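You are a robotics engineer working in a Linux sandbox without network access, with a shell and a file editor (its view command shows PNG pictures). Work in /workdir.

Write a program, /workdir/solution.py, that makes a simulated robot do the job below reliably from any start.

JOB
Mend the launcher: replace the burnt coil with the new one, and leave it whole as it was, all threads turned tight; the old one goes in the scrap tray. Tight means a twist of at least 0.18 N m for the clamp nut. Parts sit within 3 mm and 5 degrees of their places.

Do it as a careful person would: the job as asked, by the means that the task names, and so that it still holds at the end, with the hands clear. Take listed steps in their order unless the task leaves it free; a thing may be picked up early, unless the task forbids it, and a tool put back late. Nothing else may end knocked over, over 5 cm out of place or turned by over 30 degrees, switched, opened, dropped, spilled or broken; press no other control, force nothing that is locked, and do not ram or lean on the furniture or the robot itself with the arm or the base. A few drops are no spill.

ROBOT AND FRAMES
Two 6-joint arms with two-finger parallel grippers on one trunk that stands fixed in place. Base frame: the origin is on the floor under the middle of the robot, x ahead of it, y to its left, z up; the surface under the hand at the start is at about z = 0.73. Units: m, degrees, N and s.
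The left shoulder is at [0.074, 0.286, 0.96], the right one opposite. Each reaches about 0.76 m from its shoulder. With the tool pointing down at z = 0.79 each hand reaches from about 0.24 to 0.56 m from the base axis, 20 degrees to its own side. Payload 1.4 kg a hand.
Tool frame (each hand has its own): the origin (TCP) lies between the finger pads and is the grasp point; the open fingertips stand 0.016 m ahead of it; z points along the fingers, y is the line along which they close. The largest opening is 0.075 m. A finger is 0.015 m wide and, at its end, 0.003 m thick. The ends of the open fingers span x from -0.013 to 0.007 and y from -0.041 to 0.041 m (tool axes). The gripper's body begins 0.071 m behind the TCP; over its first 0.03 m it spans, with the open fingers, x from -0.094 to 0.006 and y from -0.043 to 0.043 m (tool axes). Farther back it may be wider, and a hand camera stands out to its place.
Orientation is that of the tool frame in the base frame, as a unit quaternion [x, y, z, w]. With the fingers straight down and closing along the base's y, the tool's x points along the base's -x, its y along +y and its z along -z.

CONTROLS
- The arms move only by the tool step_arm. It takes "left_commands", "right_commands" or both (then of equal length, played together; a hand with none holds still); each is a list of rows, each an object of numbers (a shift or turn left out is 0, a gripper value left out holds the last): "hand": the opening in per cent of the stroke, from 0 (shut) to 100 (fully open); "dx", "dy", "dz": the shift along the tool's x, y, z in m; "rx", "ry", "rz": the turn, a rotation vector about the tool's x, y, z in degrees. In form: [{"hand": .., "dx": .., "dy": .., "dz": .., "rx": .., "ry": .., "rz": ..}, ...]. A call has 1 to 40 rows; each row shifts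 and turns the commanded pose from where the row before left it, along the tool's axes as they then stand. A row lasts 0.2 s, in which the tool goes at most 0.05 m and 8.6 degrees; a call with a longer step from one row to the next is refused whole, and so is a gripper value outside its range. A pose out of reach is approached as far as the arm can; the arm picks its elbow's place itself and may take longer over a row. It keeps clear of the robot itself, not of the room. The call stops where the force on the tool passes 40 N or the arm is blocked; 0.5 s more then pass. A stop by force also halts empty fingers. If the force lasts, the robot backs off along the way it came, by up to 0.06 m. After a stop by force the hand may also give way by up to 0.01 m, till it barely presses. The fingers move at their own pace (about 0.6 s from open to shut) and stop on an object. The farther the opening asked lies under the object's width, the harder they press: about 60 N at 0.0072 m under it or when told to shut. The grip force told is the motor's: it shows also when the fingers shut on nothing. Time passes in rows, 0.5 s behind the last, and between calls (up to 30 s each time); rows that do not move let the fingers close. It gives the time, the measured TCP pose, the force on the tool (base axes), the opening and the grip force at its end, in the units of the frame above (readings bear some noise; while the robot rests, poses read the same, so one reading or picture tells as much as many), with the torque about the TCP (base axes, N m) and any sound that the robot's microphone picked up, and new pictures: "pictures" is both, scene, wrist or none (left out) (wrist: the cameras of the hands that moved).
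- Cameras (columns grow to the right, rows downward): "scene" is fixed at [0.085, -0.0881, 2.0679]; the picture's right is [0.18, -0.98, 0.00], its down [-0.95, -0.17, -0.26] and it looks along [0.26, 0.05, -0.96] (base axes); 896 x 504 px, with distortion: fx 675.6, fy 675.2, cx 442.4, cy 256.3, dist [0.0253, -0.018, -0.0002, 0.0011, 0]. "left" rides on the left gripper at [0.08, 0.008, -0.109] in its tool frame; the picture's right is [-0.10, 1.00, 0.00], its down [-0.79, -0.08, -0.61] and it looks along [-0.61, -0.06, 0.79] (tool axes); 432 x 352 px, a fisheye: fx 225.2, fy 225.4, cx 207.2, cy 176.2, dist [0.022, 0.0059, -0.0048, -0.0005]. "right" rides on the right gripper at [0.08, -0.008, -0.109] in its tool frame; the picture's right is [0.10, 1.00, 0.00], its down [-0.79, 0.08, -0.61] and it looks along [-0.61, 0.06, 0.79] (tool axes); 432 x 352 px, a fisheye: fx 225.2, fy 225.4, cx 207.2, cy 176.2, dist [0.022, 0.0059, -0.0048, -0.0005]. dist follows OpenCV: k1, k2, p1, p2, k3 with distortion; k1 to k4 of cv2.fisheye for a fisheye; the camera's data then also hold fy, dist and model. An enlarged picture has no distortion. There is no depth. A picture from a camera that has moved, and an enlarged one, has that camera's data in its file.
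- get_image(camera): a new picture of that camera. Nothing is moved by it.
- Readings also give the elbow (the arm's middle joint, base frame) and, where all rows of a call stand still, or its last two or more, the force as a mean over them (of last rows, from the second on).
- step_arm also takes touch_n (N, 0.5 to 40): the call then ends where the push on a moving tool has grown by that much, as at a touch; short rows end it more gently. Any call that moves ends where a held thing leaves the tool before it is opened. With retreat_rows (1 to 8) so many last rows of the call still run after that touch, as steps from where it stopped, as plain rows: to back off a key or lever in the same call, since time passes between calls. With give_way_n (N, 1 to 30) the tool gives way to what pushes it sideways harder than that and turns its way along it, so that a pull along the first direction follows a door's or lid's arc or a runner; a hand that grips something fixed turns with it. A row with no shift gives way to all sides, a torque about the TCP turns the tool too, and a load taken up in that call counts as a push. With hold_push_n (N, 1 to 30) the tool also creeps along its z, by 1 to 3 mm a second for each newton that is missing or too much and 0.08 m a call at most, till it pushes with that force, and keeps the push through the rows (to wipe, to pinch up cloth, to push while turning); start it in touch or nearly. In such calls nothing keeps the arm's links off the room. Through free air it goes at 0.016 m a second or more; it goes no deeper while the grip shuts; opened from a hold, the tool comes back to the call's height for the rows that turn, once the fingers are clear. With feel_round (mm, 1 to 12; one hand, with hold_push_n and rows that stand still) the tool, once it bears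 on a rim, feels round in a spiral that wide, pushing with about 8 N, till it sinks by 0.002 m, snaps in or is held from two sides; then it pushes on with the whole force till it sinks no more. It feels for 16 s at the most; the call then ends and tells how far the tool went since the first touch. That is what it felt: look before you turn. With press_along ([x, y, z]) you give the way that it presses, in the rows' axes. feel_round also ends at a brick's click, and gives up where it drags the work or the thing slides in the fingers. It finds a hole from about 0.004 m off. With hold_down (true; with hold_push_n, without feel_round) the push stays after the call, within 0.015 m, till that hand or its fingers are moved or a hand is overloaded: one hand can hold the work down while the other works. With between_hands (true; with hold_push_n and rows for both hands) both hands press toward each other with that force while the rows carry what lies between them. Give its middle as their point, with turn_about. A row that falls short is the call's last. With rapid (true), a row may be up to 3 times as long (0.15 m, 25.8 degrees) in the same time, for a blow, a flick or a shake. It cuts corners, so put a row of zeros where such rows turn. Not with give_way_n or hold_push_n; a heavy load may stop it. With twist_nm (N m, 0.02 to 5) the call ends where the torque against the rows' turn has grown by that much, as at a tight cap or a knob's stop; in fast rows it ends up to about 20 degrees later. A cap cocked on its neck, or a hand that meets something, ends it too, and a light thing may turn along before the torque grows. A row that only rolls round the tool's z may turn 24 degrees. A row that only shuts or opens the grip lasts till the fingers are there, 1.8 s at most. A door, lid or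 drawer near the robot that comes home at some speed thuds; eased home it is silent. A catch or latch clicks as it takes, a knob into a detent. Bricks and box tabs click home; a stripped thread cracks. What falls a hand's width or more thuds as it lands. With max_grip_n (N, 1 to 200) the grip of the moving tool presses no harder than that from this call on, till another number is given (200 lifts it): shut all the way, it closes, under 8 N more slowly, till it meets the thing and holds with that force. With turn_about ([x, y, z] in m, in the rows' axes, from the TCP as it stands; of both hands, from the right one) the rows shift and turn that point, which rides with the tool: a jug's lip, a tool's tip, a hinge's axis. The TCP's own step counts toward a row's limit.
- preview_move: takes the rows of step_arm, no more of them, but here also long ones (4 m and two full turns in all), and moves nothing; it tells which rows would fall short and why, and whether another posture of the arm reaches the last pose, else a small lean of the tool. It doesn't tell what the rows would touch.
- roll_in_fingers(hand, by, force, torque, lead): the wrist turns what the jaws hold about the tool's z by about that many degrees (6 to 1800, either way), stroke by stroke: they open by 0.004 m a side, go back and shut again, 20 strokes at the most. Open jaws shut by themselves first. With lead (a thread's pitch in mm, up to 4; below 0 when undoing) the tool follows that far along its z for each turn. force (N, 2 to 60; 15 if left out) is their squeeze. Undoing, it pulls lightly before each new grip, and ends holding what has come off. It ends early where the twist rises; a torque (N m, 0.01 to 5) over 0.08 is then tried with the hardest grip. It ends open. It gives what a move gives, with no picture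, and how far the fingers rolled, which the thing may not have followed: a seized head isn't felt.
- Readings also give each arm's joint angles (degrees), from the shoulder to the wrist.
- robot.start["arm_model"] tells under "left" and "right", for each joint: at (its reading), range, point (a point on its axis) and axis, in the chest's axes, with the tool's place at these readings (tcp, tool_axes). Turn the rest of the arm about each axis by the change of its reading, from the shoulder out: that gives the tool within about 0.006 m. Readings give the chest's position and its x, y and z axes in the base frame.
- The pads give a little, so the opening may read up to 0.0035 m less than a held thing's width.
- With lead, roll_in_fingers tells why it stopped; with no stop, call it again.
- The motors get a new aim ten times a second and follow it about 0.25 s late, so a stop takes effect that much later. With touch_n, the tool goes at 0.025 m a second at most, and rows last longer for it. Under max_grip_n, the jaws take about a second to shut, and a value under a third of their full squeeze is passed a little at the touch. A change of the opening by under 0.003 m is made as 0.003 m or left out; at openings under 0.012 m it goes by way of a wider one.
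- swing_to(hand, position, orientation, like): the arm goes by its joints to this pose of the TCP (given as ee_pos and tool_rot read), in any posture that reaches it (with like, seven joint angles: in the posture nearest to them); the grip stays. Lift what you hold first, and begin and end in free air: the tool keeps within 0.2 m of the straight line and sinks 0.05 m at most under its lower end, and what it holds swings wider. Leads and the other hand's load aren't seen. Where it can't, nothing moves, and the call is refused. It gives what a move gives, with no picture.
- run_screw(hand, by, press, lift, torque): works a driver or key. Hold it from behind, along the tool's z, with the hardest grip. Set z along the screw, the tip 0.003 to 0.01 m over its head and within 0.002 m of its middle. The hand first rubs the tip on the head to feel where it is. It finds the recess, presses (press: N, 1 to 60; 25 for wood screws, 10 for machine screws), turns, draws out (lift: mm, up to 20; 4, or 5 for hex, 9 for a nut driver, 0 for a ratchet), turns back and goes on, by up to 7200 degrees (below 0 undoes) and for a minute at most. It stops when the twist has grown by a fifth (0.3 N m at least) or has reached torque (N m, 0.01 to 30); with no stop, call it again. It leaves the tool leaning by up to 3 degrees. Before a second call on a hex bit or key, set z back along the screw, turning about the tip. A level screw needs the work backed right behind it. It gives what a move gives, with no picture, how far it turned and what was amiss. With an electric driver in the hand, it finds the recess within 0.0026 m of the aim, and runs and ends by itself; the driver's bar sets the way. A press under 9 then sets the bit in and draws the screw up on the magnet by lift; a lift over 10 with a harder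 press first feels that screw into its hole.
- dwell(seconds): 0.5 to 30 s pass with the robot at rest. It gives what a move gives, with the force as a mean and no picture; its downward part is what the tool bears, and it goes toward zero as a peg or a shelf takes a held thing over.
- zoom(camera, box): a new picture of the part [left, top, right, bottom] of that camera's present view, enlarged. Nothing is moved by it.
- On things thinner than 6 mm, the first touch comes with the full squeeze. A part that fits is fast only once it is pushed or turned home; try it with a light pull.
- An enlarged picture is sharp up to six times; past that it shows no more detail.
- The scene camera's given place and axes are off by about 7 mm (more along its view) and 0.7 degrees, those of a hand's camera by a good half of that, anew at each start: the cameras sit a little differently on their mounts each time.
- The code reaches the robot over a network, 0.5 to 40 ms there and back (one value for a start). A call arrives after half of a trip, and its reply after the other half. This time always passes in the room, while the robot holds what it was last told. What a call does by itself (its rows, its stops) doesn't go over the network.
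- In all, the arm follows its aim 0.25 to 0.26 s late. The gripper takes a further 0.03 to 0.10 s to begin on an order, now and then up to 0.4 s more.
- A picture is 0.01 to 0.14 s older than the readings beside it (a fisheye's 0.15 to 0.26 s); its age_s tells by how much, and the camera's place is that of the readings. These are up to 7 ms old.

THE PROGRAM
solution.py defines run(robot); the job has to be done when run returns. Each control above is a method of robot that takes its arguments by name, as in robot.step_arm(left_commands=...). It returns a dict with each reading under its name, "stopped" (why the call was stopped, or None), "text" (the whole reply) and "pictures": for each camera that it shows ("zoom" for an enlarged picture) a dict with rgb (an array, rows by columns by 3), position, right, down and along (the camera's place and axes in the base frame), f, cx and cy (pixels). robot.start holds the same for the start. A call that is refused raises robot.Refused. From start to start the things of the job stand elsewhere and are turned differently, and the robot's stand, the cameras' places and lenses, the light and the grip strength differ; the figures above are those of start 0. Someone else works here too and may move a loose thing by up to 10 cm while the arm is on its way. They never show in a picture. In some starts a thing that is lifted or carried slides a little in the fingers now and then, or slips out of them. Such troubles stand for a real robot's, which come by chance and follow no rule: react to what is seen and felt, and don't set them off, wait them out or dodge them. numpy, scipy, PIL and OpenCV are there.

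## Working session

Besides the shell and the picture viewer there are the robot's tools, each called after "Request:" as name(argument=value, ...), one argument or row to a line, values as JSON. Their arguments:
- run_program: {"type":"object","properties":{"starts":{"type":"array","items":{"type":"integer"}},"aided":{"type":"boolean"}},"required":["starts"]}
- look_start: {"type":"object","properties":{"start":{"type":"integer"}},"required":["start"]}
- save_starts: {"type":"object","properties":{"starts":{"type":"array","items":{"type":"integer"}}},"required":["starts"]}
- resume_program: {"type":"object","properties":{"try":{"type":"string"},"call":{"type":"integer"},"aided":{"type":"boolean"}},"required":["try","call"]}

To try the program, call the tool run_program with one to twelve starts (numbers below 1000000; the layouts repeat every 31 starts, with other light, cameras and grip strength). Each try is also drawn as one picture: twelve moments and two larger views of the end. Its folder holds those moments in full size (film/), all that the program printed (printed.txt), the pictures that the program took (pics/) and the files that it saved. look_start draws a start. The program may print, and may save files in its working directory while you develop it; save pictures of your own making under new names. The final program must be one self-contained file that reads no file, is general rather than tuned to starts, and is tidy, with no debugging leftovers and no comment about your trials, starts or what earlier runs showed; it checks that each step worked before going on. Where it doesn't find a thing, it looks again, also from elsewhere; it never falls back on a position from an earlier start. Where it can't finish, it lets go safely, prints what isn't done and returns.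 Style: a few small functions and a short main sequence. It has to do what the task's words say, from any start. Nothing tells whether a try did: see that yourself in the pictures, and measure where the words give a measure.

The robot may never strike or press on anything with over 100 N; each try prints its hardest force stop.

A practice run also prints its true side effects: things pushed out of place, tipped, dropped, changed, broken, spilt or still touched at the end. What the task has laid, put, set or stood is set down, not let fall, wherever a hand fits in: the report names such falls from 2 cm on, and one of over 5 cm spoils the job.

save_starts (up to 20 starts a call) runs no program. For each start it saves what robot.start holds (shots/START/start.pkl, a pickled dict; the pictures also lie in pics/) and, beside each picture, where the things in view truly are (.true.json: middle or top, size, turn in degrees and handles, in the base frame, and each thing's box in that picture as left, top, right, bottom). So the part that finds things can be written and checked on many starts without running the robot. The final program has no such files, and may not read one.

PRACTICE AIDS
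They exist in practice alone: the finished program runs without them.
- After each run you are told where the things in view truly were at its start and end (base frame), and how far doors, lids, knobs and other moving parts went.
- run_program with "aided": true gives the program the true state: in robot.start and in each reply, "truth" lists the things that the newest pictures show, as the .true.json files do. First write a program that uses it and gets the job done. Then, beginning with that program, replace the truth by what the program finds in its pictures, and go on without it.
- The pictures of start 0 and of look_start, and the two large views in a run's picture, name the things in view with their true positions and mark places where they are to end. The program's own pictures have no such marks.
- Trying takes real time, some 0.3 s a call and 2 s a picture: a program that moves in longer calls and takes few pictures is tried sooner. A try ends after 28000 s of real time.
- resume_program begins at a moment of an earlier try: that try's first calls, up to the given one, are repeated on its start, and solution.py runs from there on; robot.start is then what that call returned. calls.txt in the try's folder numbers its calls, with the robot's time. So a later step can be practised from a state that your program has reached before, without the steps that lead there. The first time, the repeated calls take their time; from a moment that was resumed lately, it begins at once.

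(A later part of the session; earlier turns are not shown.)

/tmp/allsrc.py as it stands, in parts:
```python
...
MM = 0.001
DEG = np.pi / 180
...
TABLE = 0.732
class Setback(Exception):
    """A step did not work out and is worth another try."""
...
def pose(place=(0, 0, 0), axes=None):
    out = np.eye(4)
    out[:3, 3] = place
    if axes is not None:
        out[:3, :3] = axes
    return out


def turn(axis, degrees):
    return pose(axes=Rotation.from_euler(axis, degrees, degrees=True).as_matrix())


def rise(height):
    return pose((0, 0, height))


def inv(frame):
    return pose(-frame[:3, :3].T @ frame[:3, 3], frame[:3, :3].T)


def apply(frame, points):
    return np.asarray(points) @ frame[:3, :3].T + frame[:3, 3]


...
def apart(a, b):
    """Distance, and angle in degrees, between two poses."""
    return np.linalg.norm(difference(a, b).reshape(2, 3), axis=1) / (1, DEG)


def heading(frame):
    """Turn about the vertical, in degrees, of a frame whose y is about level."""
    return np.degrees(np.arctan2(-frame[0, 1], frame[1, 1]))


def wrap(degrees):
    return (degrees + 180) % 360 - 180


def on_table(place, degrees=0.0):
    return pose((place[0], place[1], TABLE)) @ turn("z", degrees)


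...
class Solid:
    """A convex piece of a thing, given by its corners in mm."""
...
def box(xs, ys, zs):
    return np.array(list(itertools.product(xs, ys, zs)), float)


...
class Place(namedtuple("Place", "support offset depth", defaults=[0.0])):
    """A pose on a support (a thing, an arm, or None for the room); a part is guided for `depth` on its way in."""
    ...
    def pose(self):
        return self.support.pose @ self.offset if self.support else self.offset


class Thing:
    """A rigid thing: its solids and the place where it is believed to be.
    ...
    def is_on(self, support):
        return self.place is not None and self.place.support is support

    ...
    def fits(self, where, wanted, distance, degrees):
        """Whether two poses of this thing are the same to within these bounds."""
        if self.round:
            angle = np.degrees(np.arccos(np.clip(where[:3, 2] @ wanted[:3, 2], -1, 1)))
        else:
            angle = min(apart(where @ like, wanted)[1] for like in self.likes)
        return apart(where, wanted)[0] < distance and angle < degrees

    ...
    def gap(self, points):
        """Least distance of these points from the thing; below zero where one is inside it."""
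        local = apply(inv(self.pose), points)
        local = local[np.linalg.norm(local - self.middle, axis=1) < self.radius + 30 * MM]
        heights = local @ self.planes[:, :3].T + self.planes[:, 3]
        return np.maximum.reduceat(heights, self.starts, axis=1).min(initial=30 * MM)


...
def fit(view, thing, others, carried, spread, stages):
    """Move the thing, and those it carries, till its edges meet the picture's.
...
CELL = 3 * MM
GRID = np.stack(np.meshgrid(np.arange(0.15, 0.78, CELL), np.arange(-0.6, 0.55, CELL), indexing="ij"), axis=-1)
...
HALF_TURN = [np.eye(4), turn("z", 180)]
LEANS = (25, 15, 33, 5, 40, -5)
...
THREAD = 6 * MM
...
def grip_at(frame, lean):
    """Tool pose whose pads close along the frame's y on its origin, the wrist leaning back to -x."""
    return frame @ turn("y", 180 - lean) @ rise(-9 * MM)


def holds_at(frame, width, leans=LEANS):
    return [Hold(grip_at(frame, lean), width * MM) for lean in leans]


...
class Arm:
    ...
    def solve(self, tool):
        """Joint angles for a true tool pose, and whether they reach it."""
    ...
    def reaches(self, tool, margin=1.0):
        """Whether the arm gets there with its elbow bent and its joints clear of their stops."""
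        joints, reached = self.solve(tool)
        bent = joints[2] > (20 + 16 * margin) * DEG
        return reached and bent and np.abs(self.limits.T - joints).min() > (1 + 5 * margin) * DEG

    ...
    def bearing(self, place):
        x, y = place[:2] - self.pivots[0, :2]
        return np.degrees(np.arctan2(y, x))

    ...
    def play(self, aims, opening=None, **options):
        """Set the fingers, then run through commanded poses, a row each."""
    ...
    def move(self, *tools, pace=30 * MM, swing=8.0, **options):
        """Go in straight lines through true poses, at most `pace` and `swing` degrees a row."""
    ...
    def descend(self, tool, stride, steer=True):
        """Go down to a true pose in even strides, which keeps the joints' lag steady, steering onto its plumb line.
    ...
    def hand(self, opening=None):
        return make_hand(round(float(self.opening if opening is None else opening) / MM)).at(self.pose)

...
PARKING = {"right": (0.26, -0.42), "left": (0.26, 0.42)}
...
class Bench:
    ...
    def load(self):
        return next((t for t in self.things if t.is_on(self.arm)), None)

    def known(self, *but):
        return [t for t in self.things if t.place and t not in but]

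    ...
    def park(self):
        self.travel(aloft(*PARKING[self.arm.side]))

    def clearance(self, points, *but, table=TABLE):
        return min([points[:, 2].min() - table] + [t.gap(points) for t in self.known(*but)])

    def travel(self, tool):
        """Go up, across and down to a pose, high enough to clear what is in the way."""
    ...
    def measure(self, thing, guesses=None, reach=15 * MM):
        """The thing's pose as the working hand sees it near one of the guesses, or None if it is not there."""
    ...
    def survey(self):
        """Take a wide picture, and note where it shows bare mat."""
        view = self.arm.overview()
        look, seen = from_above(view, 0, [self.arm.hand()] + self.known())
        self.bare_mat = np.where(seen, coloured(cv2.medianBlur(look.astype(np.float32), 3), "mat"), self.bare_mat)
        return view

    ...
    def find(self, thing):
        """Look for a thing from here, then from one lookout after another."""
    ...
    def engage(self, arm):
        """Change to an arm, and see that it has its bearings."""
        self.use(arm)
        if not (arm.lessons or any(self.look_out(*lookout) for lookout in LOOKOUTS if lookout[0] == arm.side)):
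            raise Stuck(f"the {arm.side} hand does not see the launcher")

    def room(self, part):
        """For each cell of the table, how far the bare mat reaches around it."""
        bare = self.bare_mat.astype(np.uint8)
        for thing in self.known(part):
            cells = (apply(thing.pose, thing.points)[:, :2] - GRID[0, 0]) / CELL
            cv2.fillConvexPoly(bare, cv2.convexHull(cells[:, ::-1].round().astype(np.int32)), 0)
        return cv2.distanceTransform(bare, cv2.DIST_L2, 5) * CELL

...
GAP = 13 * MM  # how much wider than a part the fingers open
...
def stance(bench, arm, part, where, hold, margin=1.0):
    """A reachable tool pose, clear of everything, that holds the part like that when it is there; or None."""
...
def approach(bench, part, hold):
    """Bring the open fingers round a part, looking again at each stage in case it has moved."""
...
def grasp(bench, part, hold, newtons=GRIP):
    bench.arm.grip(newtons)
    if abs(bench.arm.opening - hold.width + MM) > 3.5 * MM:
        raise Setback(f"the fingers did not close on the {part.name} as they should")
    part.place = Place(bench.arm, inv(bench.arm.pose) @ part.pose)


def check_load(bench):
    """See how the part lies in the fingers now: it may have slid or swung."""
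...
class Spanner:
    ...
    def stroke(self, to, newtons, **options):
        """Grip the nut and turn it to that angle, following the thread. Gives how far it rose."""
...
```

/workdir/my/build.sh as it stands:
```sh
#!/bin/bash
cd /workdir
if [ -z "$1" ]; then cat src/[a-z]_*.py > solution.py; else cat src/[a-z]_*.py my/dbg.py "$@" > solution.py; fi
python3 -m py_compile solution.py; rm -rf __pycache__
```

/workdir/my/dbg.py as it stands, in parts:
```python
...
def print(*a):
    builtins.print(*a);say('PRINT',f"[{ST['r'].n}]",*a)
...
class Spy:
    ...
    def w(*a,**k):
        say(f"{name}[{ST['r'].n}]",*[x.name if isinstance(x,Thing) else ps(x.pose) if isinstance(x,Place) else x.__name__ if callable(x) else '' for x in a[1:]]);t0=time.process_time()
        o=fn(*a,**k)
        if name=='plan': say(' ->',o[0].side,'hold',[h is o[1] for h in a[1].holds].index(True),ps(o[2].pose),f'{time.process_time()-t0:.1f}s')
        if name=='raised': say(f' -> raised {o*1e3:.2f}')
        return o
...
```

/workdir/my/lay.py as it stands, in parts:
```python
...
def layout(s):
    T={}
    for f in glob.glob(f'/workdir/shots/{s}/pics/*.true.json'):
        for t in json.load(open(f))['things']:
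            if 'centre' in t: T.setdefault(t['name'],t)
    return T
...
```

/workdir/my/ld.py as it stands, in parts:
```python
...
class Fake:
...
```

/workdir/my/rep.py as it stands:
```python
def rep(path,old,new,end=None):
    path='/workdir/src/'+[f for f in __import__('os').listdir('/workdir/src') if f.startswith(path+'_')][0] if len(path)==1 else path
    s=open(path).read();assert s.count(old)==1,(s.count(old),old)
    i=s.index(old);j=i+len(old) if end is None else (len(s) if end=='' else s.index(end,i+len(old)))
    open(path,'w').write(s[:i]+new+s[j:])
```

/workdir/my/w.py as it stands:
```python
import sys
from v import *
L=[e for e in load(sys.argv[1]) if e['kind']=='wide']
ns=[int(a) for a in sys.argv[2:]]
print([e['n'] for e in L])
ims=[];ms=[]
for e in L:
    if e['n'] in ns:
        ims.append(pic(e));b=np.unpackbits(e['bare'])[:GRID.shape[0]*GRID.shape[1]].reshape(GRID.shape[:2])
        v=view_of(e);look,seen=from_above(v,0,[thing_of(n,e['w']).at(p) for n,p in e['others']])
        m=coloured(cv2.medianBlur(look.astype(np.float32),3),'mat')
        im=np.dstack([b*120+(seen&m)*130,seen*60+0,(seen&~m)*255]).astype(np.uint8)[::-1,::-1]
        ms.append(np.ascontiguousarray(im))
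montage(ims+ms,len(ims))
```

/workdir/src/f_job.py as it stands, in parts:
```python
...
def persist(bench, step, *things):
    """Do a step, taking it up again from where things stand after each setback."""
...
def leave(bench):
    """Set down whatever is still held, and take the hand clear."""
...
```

View /workdir/my/a.jpg

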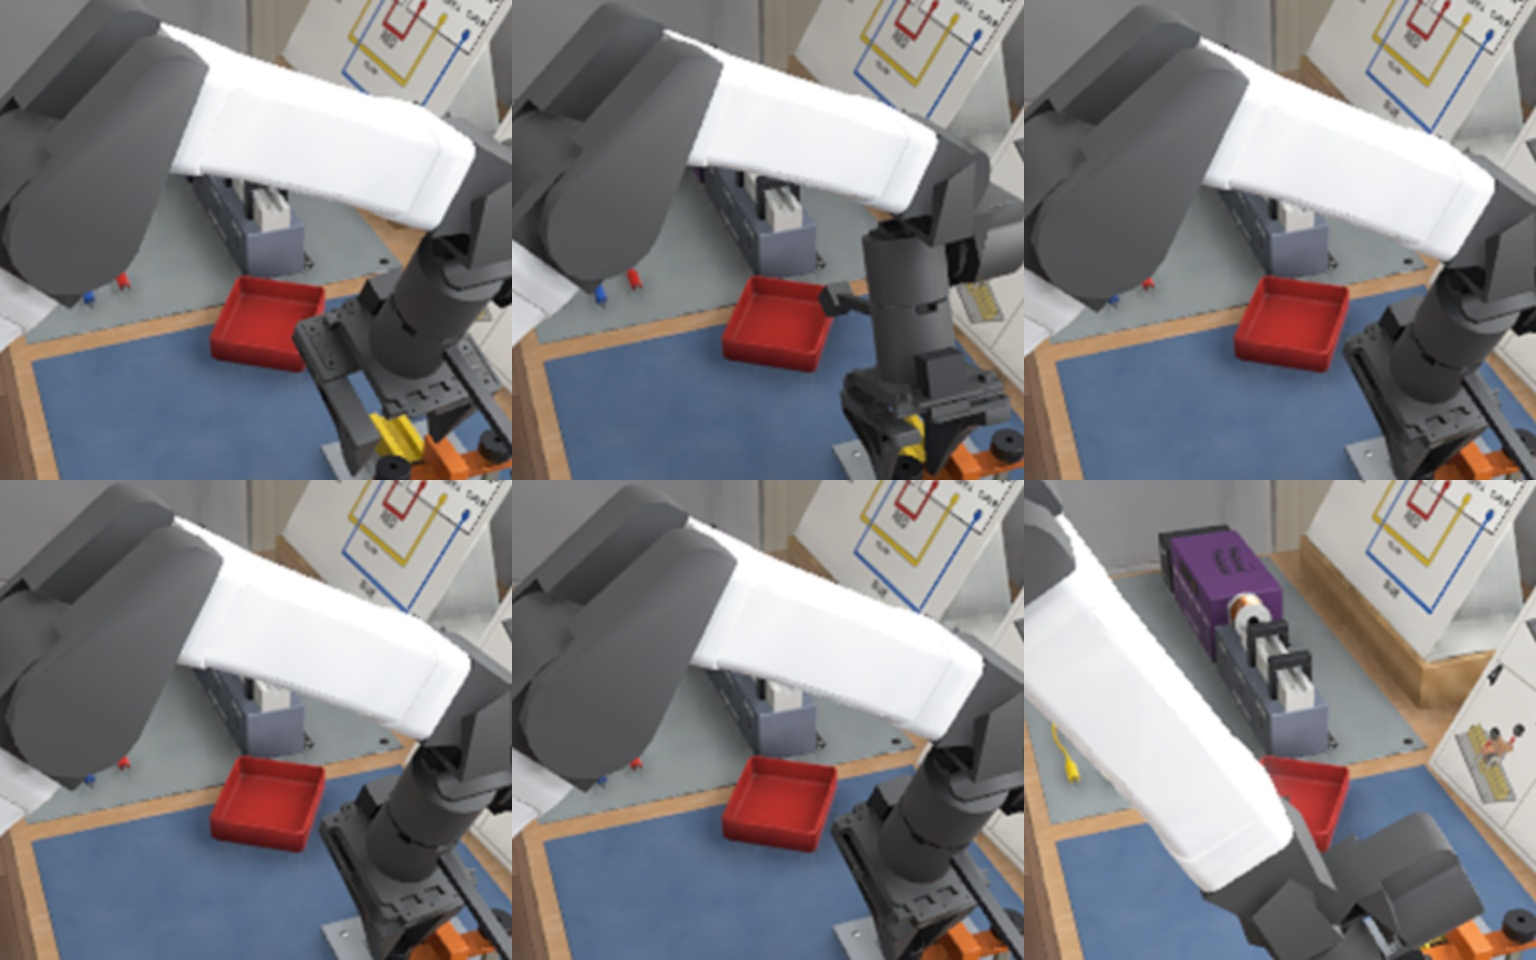

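```bash
cd /workdir/my; cat rep.py; python3 - <<'E'
from rep import rep
rep('b','''Hold = namedtuple("Hold", "tool width")  # the tool's pose in the part's frame, and the width gripped
''','''# The tool's pose in the part's frame, the width gripped, and whether the grip is good for a close fit.
Hold = namedtuple("Hold", "tool width fine", defaults=[True])
''')
rep('b','''    return [Hold(grip_at(frame, lean), width * MM) for lean in leans]''','''    return [Hold(grip_at(frame, lean), width * MM, leans is LEANS) for lean in leans]''')
rep('b','''    return Thing("clamp bridge", solids, "orange", HALF_TURN, [np.eye(4)], holds_at(rise(3 * MM), 46))''',
'''    holds = holds_at(rise(3 * MM), 46) + holds_at(rise(6 * MM) @ turn("z", 90), 15, (20, 5, 35))
    return Thing("clamp bridge", solids, "orange", HALF_TURN, [np.eye(4)], holds)''')
rep('b','''    return Thing("clamp nut", solids, "dark", [turn("z", a) for a in range(0, 360, 15)],
                 [turn("y", a) for a in (0, 90, 180)], holds_at(rise(2.8 * MM), 27))''',
'''    holds = (holds_at(rise(4.6 * MM), 27) + holds_at(rise(3.5 * MM), 27, (50, -40, 105, -75))
             + holds_at(rise(-3 * MM), 27, (140, -130, -165)))
    return Thing("clamp nut", solids, "dark", [turn("z", a) for a in range(0, 360, 15)],
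                 [turn("y", a) for a in (0, 90, 180)], holds)''')
rep('b','''    return Thing(name, solids, colour, [turn("y", a) @ half for a in range(0, 360, 90) for half in HALF_TURN],
                 [np.eye(4), turn("x", 90)], holds_at(rise(14 * MM), 44))''',
'''    corner = pose((0, 18 * MM, 12 * MM))
    holds = (holds_at(rise(14 * MM), 44) + holds_at(turn("x", -90) @ rise(16 * MM), 45, (20, 0))
             + holds_at(corner @ turn("z", -90), 45, (20, 0, 50)) + holds_at(corner @ turn("z", 90), 45, (-40,)))
    return Thing(name, solids, colour, [turn("y", a) @ half for a in range(0, 360, 90) for half in HALF_TURN],
                 [np.eye(4), turn("x", 90)], holds)''')
rep('b','''    return Thing("hand", fingers + [Solid(box((-94, 8), (-60, 60), (-130, -58)), "black", traced=False),
                                    Solid(box((60, 110), (-26, 26), (-140, -92)), "black", traced=False)])''',
'''    body = box((-94, 8), (-60, 60), (-130, -58))
    camera = [(x, y, z) for y in (-26, 26) for x, z in ((60, -96), (94, -96), (110, -115), (110, -140), (60, -140))]
    return Thing("hand", fingers + [Solid(corners, "black", traced=False) for corners in (body, camera)])''')
rep('c','''    def tug(self''','''    def ease(self):
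        """Take the push off what the tool bears on."""
        for _ in range(8):
            if self.force[2] > 0.5:
                self.play([rise(MM) @ self.aim])

    def tug(self''')
rep('d','''    def room(self, part):''','''    def room(self, part, lie):
        """For each cell of the table, how much bare mat would be left round the part if it lay there turned like that."""
        bare = cv2.morphologyEx(self.bare_mat.astype(np.uint8), cv2.MORPH_CLOSE, np.ones((5, 5)))
        for thing in self.known(part):
            stamp(bare, apply(thing.pose, thing.points)[:, :2] - GRID[0, 0], 0)
        footprint = stamp(np.zeros((49, 49), np.uint8), part.points @ lie[:2, :3].T + 24 * CELL, 1)
        return cv2.erode(cv2.distanceTransform(bare, cv2.DIST_L2, 5), footprint) * CELL

    def free_spot(self, part, lie, wish):
        """The spot with room for the part and the fingers that lies nearest to the wish."""
        lack = np.maximum(32 * MM - self.room(part, lie), 0)
        return GRID.reshape(-1, 2)[(np.linalg.norm(GRID - wish[:2], axis=-1) + 20 * lack).argmin()]
''','')
rep('d','''class Bench:''','''def stamp(cells, points, value):
    return cv2.fillConvexPoly(cells, cv2.convexHull((points[:, ::-1] / CELL).round().astype(np.int32)), value)


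class Bench:''')
rep('e','''def stance(bench''','''def stance(bench, arm, part, where, hold, margin):
    """A reachable tool pose, clear of everything, that holds the part like that when it is there; or None."""
    natural = arm.bearing(where[:3, 3]) / 2
    tools = [tool for tool in (where @ like @ hold.tool for like in part.likes) if tool[2, 2] < -0.55]
    fingers = np.vstack([arm.hand(hold.width + extra).points for extra in (0, GAP)])
    table = min(TABLE, apply(where, part.points)[:, 2].min()) - (5 * MM if part.is_on(arm) else 0)
    for tool in sorted(tools, key=lambda tool: abs(wrap(heading(tool) - natural)) + 900 * abs(tool[2, 1]))[:13]:
        clear = all(bench.clearance(apply(rise(h * MM) @ tool, fingers), part, table=table) > (2.5 * margin - 1) * MM
                    for h in (0, 15, 35, 60))
        if clear and arm.reaches(tool, margin) and arm.reaches(rise(50 * MM) @ tool, margin / 2):
            return tool
    return None


def stops(bench, part, rests):
    """Places on the bare mat where the part can wait: by the launcher, and between the two arms."""
    beside = bench.launcher.centre * (0, 1, 0) + (0.41, -0.17, 0)
    between = np.mean([arm.pivots[0] for arm in bench.arms.values()], axis=0) + (0.28, 0, 0)
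    lies = [turn("z", degrees) @ rest for rest in rests for degrees in (0, 40, -40, 90, -90)]
    return [Place(None, on_table(bench.free_spot(part, lie, wish)) @ lie) for wish in (beside, between) for lie in lies]


def plan(bench, part, goals):
    """Arm, hold and place for the first leg of the shortest way to a goal, by way of the mat if need be."""
    ways = sorted(itertools.product(bench.arms.values(), part.holds), key=lambda way: not way[1].fine)
    places = [part.place] + goals + stops(bench, part, part.rests)

    @functools.lru_cache(maxsize=None)
    def suits(way, place, margin):
        (arm, hold), place = ways[way], places[place]
        return (hold.fine or not place.depth) and stance(bench, arm, part, place.pose, hold, margin) is not None

    def leg(start, ends, margin):
        return next(((*ways[w], places[end]) for w in range(len(ways)) if suits(w, start, margin)
                     for end in ends if suits(w, end, margin)), None)

    for margin in (1.0, 0.3):
        ends = range(1, len(goals) + 1)
        for _ in range(4):
            if leg(0, ends, margin):
                return leg(0, ends, margin)
            ends = [stop for stop in range(len(goals) + 1, len(places)) if leg(stop, ends, margin)]
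    raise Setback(f"there is no way to take the {part.name} where it belongs")


''','def approach(')
rep('e','''def check_load(bench):''','''def check_load(bench):
    """See how the part lies in the fingers now, as it may have slid or swung. Tells whether it was seen."""
    arm, part = bench.arm, bench.load
    pads = arm.pose @ rise(9 * MM)
    seen = bench.measure(part, [pads @ turn("y", a) @ inv(pads) @ part.pose for a in (0, -12, 12, -25, 25)], 12 * MM)
    if seen is not None:
        part.place = Place(arm, inv(arm.pose) @ seen)
    return seen is not None


def check_place(bench, place):
    """Look at the place again: its support may have been moved, or something put on it."""
    part, expected = bench.load, place.pose
    if place.support:
        bench.find(place.support)
        same = all(apart(place.pose, expected) < (25 * MM, 15))
    else:
        bench.survey()
        same = bench.room(part, expected).ravel()[np.linalg.norm(GRID - expected[:2, 3], axis=-1).argmin()] > 10 * MM
    if not same:
        raise Setback(f"the place for the {part.name} has changed")


def put_stance(bench, place, margin):
    """The tool pose that sets the held part on a place, or None."""
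    hold = Hold(inv(bench.load.place.offset), bench.arm.opening)
    return stance(bench, bench.arm, bench.load, place.pose, hold, margin)


def bring(bench, place):
    """Lower the held part onto a place till it bears there, steering by the camera where it is a close fit."""
    arm, part = bench.arm, bench.load

    def tool(height):
        found = put_stance(bench, place, 0)
        if found is None:
            raise Setback(f"the {part.name} cannot be put down as it lies in the fingers")
        return rise(place.depth + height) @ found

    def look():
        if not check_load(bench):
            raise Setback(f"the {part.name} is not seen in the fingers")
        check_place(bench, place)

    bench.travel(tool(30 * MM))
    look()
    if place.depth:
        arm.move(tool(28 * MM), tool(14 * MM), pace=8 * MM)
        arm.descend(tool(9 * MM), 2 * MM)
        look()
        borne = arm.descend(tool(-MM), 1.5 * MM) or arm.descend(tool(-place.depth - 5 * MM), 1.5 * MM, steer=False)
        look()
    else:
        arm.move(tool(28 * MM), tool(16 * MM), pace=8 * MM)
        borne = arm.descend(tool(-20 * MM), 2 * MM)
    if not (borne and part.fits(part.pose, place.pose, *((2.6 * MM, 4) if place.depth else (15 * MM, 10)))):
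        raise Setback(f"the {part.name} did not go down into its place")


def release(bench, place):
    """Let go of the part, which now rests on the place, and lift the fingers clear of it."""
    arm = bench.arm
    arm.ease()
    bench.load.place = place
    arm.play([], opening=arm.opening + GAP)
    arm.move(rise(25 * MM) @ arm.pose, pace=12 * MM)


def let_go(bench):
    """Set what is held down on the bare mat, however it lies in the fingers."""
    part = bench.load
    floor = grip_at(on_table(stops(bench, part, part.rests[:1])[0].pose[:3, 3]), 15)
    bench.travel(rise(0.08) @ floor)
    bench.arm.descend(floor, 2 * MM)
    release(bench, Place(None, part.pose))


def pick_up(bench, part, goals):
    """Find a part and lift it. Gives the place to take it to first."""
    bench.find(bench.launcher if part.is_on(bench.launcher) else part)
    arm, hold, place = plan(bench, part, goals)
    bench.engage(arm)
    approach(bench, part, hold)
    grasp(bench, part, hold)
    arm.move(rise(20 * MM) @ arm.pose, pace=5 * MM)
    return place


def carry(bench, part, goals):
    """Take a part to one of the goals, changing grip or hands on the mat if need be. Ends still holding it."""
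    for _ in range(7):
        places = goals + stops(bench, part, part.rests) if bench.load and check_load(bench) else []
        place = next((p for p in places if put_stance(bench, p, 0.3) is not None), None)
        if bench.load and not place:
            let_go(bench)
        place = place or pick_up(bench, part, goals)
        bring(bench, place)
        if any(place is goal for goal in goals):
            return place
        release(bench, place)
    raise Setback(f"the {part.name} has not got to its place")


''','# ---------------------------------------------------------------- turning')
rep('e','''        height += spanner.stroke(spanner.first, 25)
''','''        height += spanner.stroke(spanner.first, 25, height=-2 * MM if height > THREAD - MM else 0)
''')
rep('f','''    part = bench.load
    if part:
        with contextlib.suppress(Setback, Stuck):
            release(bench, carry(bench, part, stops(bench, part, part.rests)))
    with contextlib.suppress(Setback):
        bench.park()
''','''    if bench.load:
        let_go(bench)
    bench.park()
''')
rep('f','''    leave(bench)
''','''    with contextlib.suppress(Stuck, robot.Refused):
        persist(bench, leave)
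''')
E
grep -n "def leave" -A8 ../src/f_job.py; cd ..; my/build.sh my/none.py; cat my/lay.py | head -30
```

```text
def rep(path,old,new,end=None):
    path='/workdir/src/'+[f for f in __import__('os').listdir('/workdir/src') if f.startswith(path+'_')][0] if len(path)==1 else path
    s=open(path).read();assert s.count(old)==1,(s.count(old),old)
    i=s.index(old);j=i+len(old) if end is None else (len(s) if end=='' else s.index(end,i+len(old)))
    open(path,'w').write(s[:i]+new+s[j:])
58:def leave(bench):
59-    """Set down whatever is still held, and take the hand clear."""
60-    if bench.load:
61-        let_go(bench)
62-    bench.park()
63-
64-
65-def run(robot):
66-    bench = Bench(robot)
import json,glob,pickle,numpy as np
def layout(s):
    T={}
    for f in glob.glob(f'/workdir/shots/{s}/pics/*.true.json'):
        for t in json.load(open(f))['things']:
            if 'centre' in t: T.setdefault(t['name'],t)
    return T
if __name__=='__main__':
  for s in range(31):
    T=layout(s);st=pickle.load(open(f'shots/{s}/start.pkl','rb'))
    g=lambda n:(T[n]['centre'][:2],T[n]['yaw']) if n in T else None
    print(s,'L',g('launcher base'),'C',g('new coil'),'T',g('scrap tray'),'l',np.round(st['left_ee_pos'],2),'r',np.round(st['right_ee_pos'],2),np.round(st['chest position'],3))
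```

```bash
cd /workdir/my; cat > pl.py <<'E'
from ld import *
from lay import layout
def ps(P): return f"({P[0,3]:.2f},{P[1,3]:.2f}) h{heading(P):.0f} t{np.degrees(np.arccos(np.clip(P[2,2],-1,1))):.0f}"
def mk(s):
    T=layout(s);b=Bench(Fake(s));L=T['launcher base']['centre']
    b.launcher.place=Place(None,on_table(L))
    b.burnt.place,b.bridge.place=b.coil_seat,b.bridge_seat
    for n,st in zip(b.nuts,b.studs): n.place=Place(b.launcher,rise(-THREAD)@st.offset)
    if 'new coil' not in T or 'scrap tray' not in T: return None
    b.new.place=Place(None,on_table(T['new coil']['centre'],T['new coil']['yaw']+90)@b.new.rests[0])
    b.tray.place=Place(None,on_table(T['scrap tray']['centre'],T['scrap tray']['yaw']))
    b.bare_mat=(GRID[...,0]>.18)&(GRID[...,0]<L[0]+.12)&(GRID[...,1]>L[1]-.25)&(GRID[...,1]<L[1]+.31)
    return b
def go(b,part,goals):
    out=[]
    for _ in range(6):
        try: arm,hold,place=plan(b,part,goals)
        except Setback: return ' '.join(out)+' NOWAY'
        out.append(f"{arm.side[0]}{[h is hold for h in part.holds].index(True)}>"+(ps(place.pose) if not place.support else 'G'))
        part.place=place
        if any(place is g for g in goals): break
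    return ' '.join(out)
if __name__=='__main__':
  for s in range(31):
    b=mk(s)
    if not b: continue
    t0=time.time();r=[]
    for p in b.nuts+[b.bridge]: r.append(go(b,p,stops(b,p,p.rests[:1])))
    tray=b.tray
    floor = [inv(tray.pose) @ pose(tray.pose[:3, 3]) @ turn("z", degrees) @ pose((x, 0, 4 * MM)) for x in (0, -10 * MM) for degrees in (20, 45, -10, -45, 80)]
    r.append(go(b,b.burnt,[Place(tray, spot @ b.burnt.rests[0]) for spot in floor]))
    r.append(go(b,b.new,[b.coil_seat]));r.append(go(b,b.bridge,[b.bridge_seat]))
    for i in (1,0): r.append(go(b,b.nuts[i],[b.studs[i]]))
    print(s,ps(b.launcher.pose)[:12],' | '.join(r).replace(' t0',''),f'{time.time()-t0:.0f}s')
E
python3 pl.py
```

```text
0 (0.46,-0.17) r0>(0.41,-0.34) h-0 | r0>(0.36,-0.37) h-0 | r0>(0.32,-0.32) h40 | r0>G | l0>(0.34,0.00) h-0 r0>G | r0>G | r0>G | r0>G 3s
1 (0.51,-0.07) r0>(0.41,-0.24) h-0 | r0>(0.37,-0.20) h-0 | r0>(0.35,-0.13) h40 | r0>G | r0>G | r0>G | r0>G | r0>G 1s
2 (0.46,-0.17) r0>(0.41,-0.34) h-0 | r0>(0.36,-0.37) h-0 | r0>(0.32,-0.32) h40 | r0>G | r0>G | r0>G | r0>G | r0>G 1s
3 (0.51,-0.17) r0>(0.41,-0.34) h-0 | r0>(0.36,-0.37) h-0 | r0>(0.52,-0.34) h-0 | r2>G | r0>G | r0>G | r0>G | r0>G 1s
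4 (0.46,-0.02) r0>(0.41,-0.19) h-0 | r0>(0.36,-0.22) h-0 | r0>(0.32,-0.17) h40 | r0>G | l0>G | r0>G | r0>G | r0>G 1s
5 (0.56,-0.22) r0>(0.41,-0.39) h-0 | r0>(0.37,-0.35) h-0 | r0>(0.32,-0.39) h-40 | r0>G | r0>G | r0>G | r0>G | r0>G 1s
6 (0.51,-0.17) r0>(0.41,-0.34) h-0 | r0>(0.36,-0.37) h-0 | r0>(0.35,-0.28) h-0 | r0>G | r0>G | r0>G | r0>G | r0>G 1s
7 (0.46,-0.12) r0>(0.41,-0.29) h-0 | r0>(0.36,-0.26) h-0 | r0>(0.29,-0.28) h90 | r0>G | r0>G | r0>G | r0>G | r0>G 1s
8 (0.51,-0.07) r0>(0.41,-0.24) h-0 | r0>(0.37,-0.20) h-0 | r0>(0.35,-0.13) h40 | r0>G | r2>G | r0>G | r0>G | r0>G 1s
9 (0.46,-0.17) r0>(0.41,-0.34) h-0 | r0>(0.36,-0.37) h-0 | r0>(0.32,-0.32) h40 | r0>G | r0>G | r0>G | r0>G | r0>G 1s
10 (0.46,-0.07) r0>(0.41,-0.24) h-0 | r0>(0.36,-0.27) h-0 | r0>(0.32,-0.22) h40 | r4>G | r3>G | r0>G | r0>G | r0>G 2s
11 (0.51,-0.22) r0>(0.41,-0.39) h-0 | r0>(0.37,-0.35) h-0 | r0>(0.35,-0.28) h40 | r0>G | r0>G | r0>G | r0>G | r0>G 1s
12 (0.51,-0.22) r0>(0.41,-0.39) h-0 | r0>(0.37,-0.35) h-0 | r0>(0.35,-0.28) h40 | r0>G | r0>G | r0>G | r0>G | r0>G 1s
13 (0.46,-0.12) r0>(0.41,-0.29) h-0 | r0>(0.36,-0.26) h-0 | r0>(0.32,-0.20) h40 | r0>G | r0>G | r0>G | r0>G | r0>G 1s
14 (0.46,-0.12) r0>(0.41,-0.29) h-0 | r0>(0.36,-0.26) h-0 | r0>(0.32,-0.20) h40 | r4>G | r0>G | r0>G | r0>G | r0>G 1s
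15 (0.51,-0.07) r0>(0.41,-0.24) h-0 | r0>(0.37,-0.20) h-0 | r0>(0.32,-0.24) h-40 | r0>G | l5>(0.36,0.10) h-0 r0>G | r0>G | r0>G | r0>G 2s
16 (0.46,-0.12) r0>(0.41,-0.29) h-0 | r0>(0.36,-0.26) h-0 | r0>(0.32,-0.20) h40 | r2>G | r0>G | r0>G | r0>G | r0>G 1s
17 (0.46,-0.22) r0>(0.41,-0.39) h-0 | r0>(0.36,-0.42) h-0 | r0>(0.32,-0.37) h40 | r0>G | r0>G | r0>G | r0>G | r0>G 1s
18 (0.46,-0.22) r0>(0.41,-0.39) h-0 | r0>(0.36,-0.42) h-0 | r0>(0.32,-0.37) h40 | r0>G | r0>G | r0>G | r0>G | r0>G 1s
19 (0.46,-0.07) r0>(0.41,-0.24) h-0 | r0>(0.36,-0.27) h-0 | r0>(0.32,-0.22) h40 | r0>G | l0>G | r0>G | r0>G | r0>G 1s
20 (0.51,-0.17) r0>(0.41,-0.34) h-0 | r0>(0.36,-0.37) h-0 | r0>(0.36,-0.28) h-0 | r0>G | r1>G | r0>G | r0>G | r0>G 1s
21 (0.46,-0.07) r0>(0.41,-0.24) h-0 | r0>(0.36,-0.27) h-0 | r0>(0.32,-0.22) h40 | r0>G | r0>G | r0>G | r0>G | r0>G 1s
22 (0.51,-0.17) r0>(0.41,-0.34) h-0 | r0>(0.36,-0.37) h-0 | r0>(0.36,-0.28) h-0 | r0>G | r0>G | r0>G | r0>G | r0>G 1s
23 (0.51,-0.22) r0>(0.41,-0.39) h-0 | r0>(0.37,-0.35) h-0 | r0>(0.35,-0.28) h40 | r0>G | r3>G | r0>G | r0>G | r0>G 1s
24 (0.46,-0.02) r0>(0.41,-0.19) h-0 | r0>(0.36,-0.22) h-0 | r0>(0.32,-0.17) h40 | r4>G | r2>G | r0>G | r0>G | r0>G 2s
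25 (0.51,-0.17) r0>(0.41,-0.34) h-0 | r0>(0.36,-0.37) h-0 | r0>(0.36,-0.28) h-0 | r0>G | r0>G | r0>G | r0>G | r0>G 1s
26 (0.46,-0.12) r0>(0.41,-0.29) h-0 | r0>(0.36,-0.26) h-0 | r0>(0.32,-0.20) h40 | r0>G | r0>G | r0>G | r0>G | r0>G 1s
27 (0.51,-0.07) r0>(0.41,-0.24) h-0 | r0>(0.37,-0.20) h-0 | r0>(0.35,-0.13) h40 | r4>G | r2>G | r0>G | r0>G | r0>G 1s
28 (0.46,-0.12) r0>(0.41,-0.29) h-0 | r0>(0.36,-0.26) h-0 | r0>(0.32,-0.20) h40 | r0>G | r0>G | r0>G | r0>G | r0>G 1s
29 (0.46,-0.12) r0>(0.41,-0.29) h-0 | r0>(0.36,-0.26) h-0 | r0>(0.29,-0.28) h90 | r0>G | r0>G | r0>G | r0>G | r0>G 1s
30 (0.46,-0.12) r0>(0.41,-0.29) h-0 | r0>(0.36,-0.26) h-0 | r0>(0.29,-0.28) h90 | r0>G | r0>G | r0>G | r0>G | r0>G 1s
```

```bash
cd /workdir/my; python3 - <<'E'
from rep import rep
rep('e','''    beside = bench.launcher.centre * (0, 1, 0) + (0.41, -0.17, 0)
''','''    near = bench.launcher.centre + ((-0.12, -0.03, 0) if part.radius < 25 * MM else (-0.07, -0.18, 0))
''')
rep('e','for wish in (beside, between) for lie in lies]','for lie in lies for wish in (near, between)]')
E
python3 pl.py | cut -c1-130 | head -8
cat > pl2.py <<'E'
from pl import *
rng=np.random.default_rng(int(sys.argv[1]))
bad=0
for i in range(int(sys.argv[2])):
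    s=rng.integers(31);b=mk(s)
    for p in b.nuts+[b.bridge]: go(b,p,stops(b,p,p.rests[:1]))
    b.burnt.place=Place(b.tray,rise(4*MM)@b.burnt.rests[0])
    k=rng.integers(3);part,goal=[(b.new,b.coil_seat),(b.bridge,b.bridge_seat),(b.nuts[1],b.studs[1])][k]
    if k>0: b.new.place=b.coil_seat
    if k>1: b.bridge.place=b.bridge_seat
    r=rng.integers(len(part.rests));c=part.centre
    while 1:
        a=rng.uniform(0,7);P=on_table(c[:2]+rng.uniform(.04,.1)*np.array([np.cos(a),np.sin(a)]),rng.uniform(-180,180))@part.rests[r]
        if min(t.gap(apply(P,part.points)) for t in b.known(part))>5*MM: break
    part.place=Place(None,P);t0=time.time();o=go(b,part,[goal]);bad+='NOWAY' in o
    if 'NOWAY' in o or i<10: print(s,part.name,r,ps(P),':',o,f'{time.time()-t0:.0f}s')
print(bad)
E
python3 pl2.py 0 80
```

```text
0 (0.46,-0.17) r0>(0.34,-0.20) h-0 | r0>(0.30,-0.16) h-0 | r0>(0.39,-0.35) h-0 | r0>G | l0>(0.34,0.00) h-0 r0>G | r0>G | r0>G | r0
1 (0.51,-0.07) r0>(0.39,-0.10) h-0 | r0>(0.35,-0.14) h-0 | r0>(0.44,-0.25) h-0 | r0>G | r0>G | r0>G | r0>G | r0>G 1s
2 (0.46,-0.17) r0>(0.34,-0.20) h-0 | r0>(0.30,-0.24) h-0 | r0>(0.39,-0.35) h-0 | r0>G | r0>G | r0>G | r0>G | r0>G 1s
3 (0.51,-0.17) r0>(0.40,-0.17) h-0 | r0>(0.34,-0.17) h-0 | r0>(0.44,-0.35) h-0 | r2>G | r0>G | r0>G | r0>G | r0>G 2s
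4 (0.46,-0.02) r0>(0.34,-0.05) h-0 | r0>(0.30,-0.01) h-0 | r0>(0.39,-0.20) h-0 | r0>G | l0>G | r0>G | r0>G | r0>G 1s
5 (0.56,-0.22) r0>(0.45,-0.29) h-0 | r0>(0.39,-0.30) h-0 | r0>(0.49,-0.40) h-0 | r0>G | r0>G | r0>G | r0>G | r0>G 1s
6 (0.51,-0.17) r0>(0.34,-0.17) h-0 | r0>(0.35,-0.25) h-0 | r0>(0.44,-0.35) h-0 | r0>G | r0>G | r0>G | r0>G | r0>G 1s
7 (0.46,-0.12) r0>(0.35,-0.19) h-0 | r0>(0.28,-0.19) h-0 | r0>(0.39,-0.30) h-0 | r0>G | r0>G | r0>G | r0>G | r0>G 1s
26 clamp bridge 0 (0.38,-0.26) h-174 t0 : r0>G 0s
5 clamp nut 1 (0.35,-0.37) h16 t90 : r8>(0.34,0.00) h-40 t90 r6>(0.43,-0.23) h-0 t0 r0>G 6s
28 clamp bridge 0 (0.42,-0.32) h129 t0 : r0>G 0s
28 clamp bridge 0 (0.41,-0.35) h131 t0 : r0>G 0s
1 new coil 1 (0.35,0.19) h-170 t90 : l10>(0.33,-0.25) h-0 t0 r1>G 2s
0 new coil 0 (0.35,0.10) h-42 t0 : r0>G 0s
20 clamp bridge 0 (0.45,-0.41) h-131 t0 : r0>G 0s
30 clamp bridge 0 (0.34,-0.33) h-5 t0 : r0>G 0s
22 clamp nut 2 (0.41,-0.14) h26 t180 : r10>(0.34,0.00) h-40 t90 r6>(0.35,-0.16) h-0 t0 r0>G 5s
7 new coil 1 (0.28,-0.07) h140 t90 : l10>(0.28,-0.30) h-0 t0 r5>G 1s
0
```

```bash
cd /workdir/my; python3 - <<'E'
from rep import rep
rep('d','''PARKING = {"right": (0.26, -0.42), "left": (0.26, 0.42)}
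''','')
rep('c','''STROKE = 75 * MM
''','''PARKING = {"right": (0.26, -0.42), "left": (0.26, 0.42)}
STROKE = 75 * MM
''')
rep('c','''        """Whether the arm gets there with its elbow bent and its joints clear of their stops."""
        joints, reached = self.solve(tool)
        bent = joints[2] > (20 + 16 * margin) * DEG
        return reached and bent and''','''        """Whether the arm gets there with its elbow bent, clear of its joints' stops and of the parked other arm."""
        joints, reached = self.solve(tool)
        bent = joints[2] > (20 + 16 * margin) * DEG
        alone = np.linalg.norm(tool[:2, 3] * (1, -1) - PARKING[self.side]) > 0.25
        return reached and bent and alone and''')
rep('d','np.linalg.norm(GRID - wish[:2], axis=-1) + 20 * lack','np.linalg.norm((GRID - wish[:2]) * (2, 1), axis=-1) + 20 * lack')
E
python3 pl.py | grep -v "r0>G | r0>G | r0>G | r0>G | r0>G" | cut -c1-180 | sed 's/ h-0//g'; cd ..; my/build.sh my/none.py
```

```text
0 (0.46,-0.17) r0>(0.34,-0.20) | r0>(0.34,-0.14) | r0>(0.39,-0.35) | r0>G | l0>(0.34,0.00) r0>G | r0>G | r0>G | r0>G 2s
3 (0.51,-0.17) r0>(0.40,-0.17) | r0>(0.38,-0.11) | r0>(0.44,-0.35) | r2>G | r0>G | r0>G | r0>G | r0>G 2s
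4 (0.46,-0.02) r0>(0.34,-0.05) | r0>(0.34,0.01) | r0>(0.39,-0.20) | r0>G | l0>G | r0>G | r0>G | r0>G 1s
8 (0.51,-0.07) r0>(0.39,-0.10) | r0>(0.39,-0.16) | r0>(0.44,-0.25) | r0>G | r2>G | r0>G | r0>G | r0>G 1s
10 (0.46,-0.07) r0>(0.34,-0.10) | r0>(0.34,-0.16) | r0>(0.39,-0.25) | r4>G | r3>G | r0>G | r0>G | r0>G 2s
14 (0.46,-0.12) r0>(0.34,-0.15) | r0>(0.34,-0.21) | r0>(0.39,-0.30) | r4>G | r0>G | r0>G | r0>G | r0>G 1s
15 (0.51,-0.07) r0>(0.40,-0.12) | r0>(0.39,-0.18) | r0>(0.44,-0.25) | r0>G | l5>(0.35,0.11) r0>G | r0>G | r0>G | r0>G 2s
16 (0.46,-0.12) r0>(0.34,-0.15) | r0>(0.34,-0.21) | r0>(0.39,-0.30) | r2>G | r0>G | r0>G | r0>G | r0>G 1s
19 (0.46,-0.07) r0>(0.34,-0.10) | r0>(0.34,-0.16) | r0>(0.39,-0.25) | r0>G | l0>G | r0>G | r0>G | r0>G 1s
20 (0.51,-0.17) r0>(0.39,-0.20) | r0>(0.39,-0.14) | r0>(0.44,-0.35) | r0>G | r1>G | r0>G | r0>G | r0>G 1s
23 (0.51,-0.22) r0>(0.39,-0.25) | r0>(0.39,-0.31) | r0>(0.44,-0.40) | r0>G | r3>G | r0>G | r0>G | r0>G 1s
24 (0.46,-0.02) r0>(0.34,-0.05) | r0>(0.34,0.01) | r0>(0.39,-0.20) | r4>G | r2>G | r0>G | r0>G | r0>G 2s
27 (0.51,-0.07) r0>(0.39,-0.10) | r0>(0.39,-0.16) | r0>(0.44,-0.25) | r4>G | l2>G | r0>G | r0>G | r0>G 2s
```

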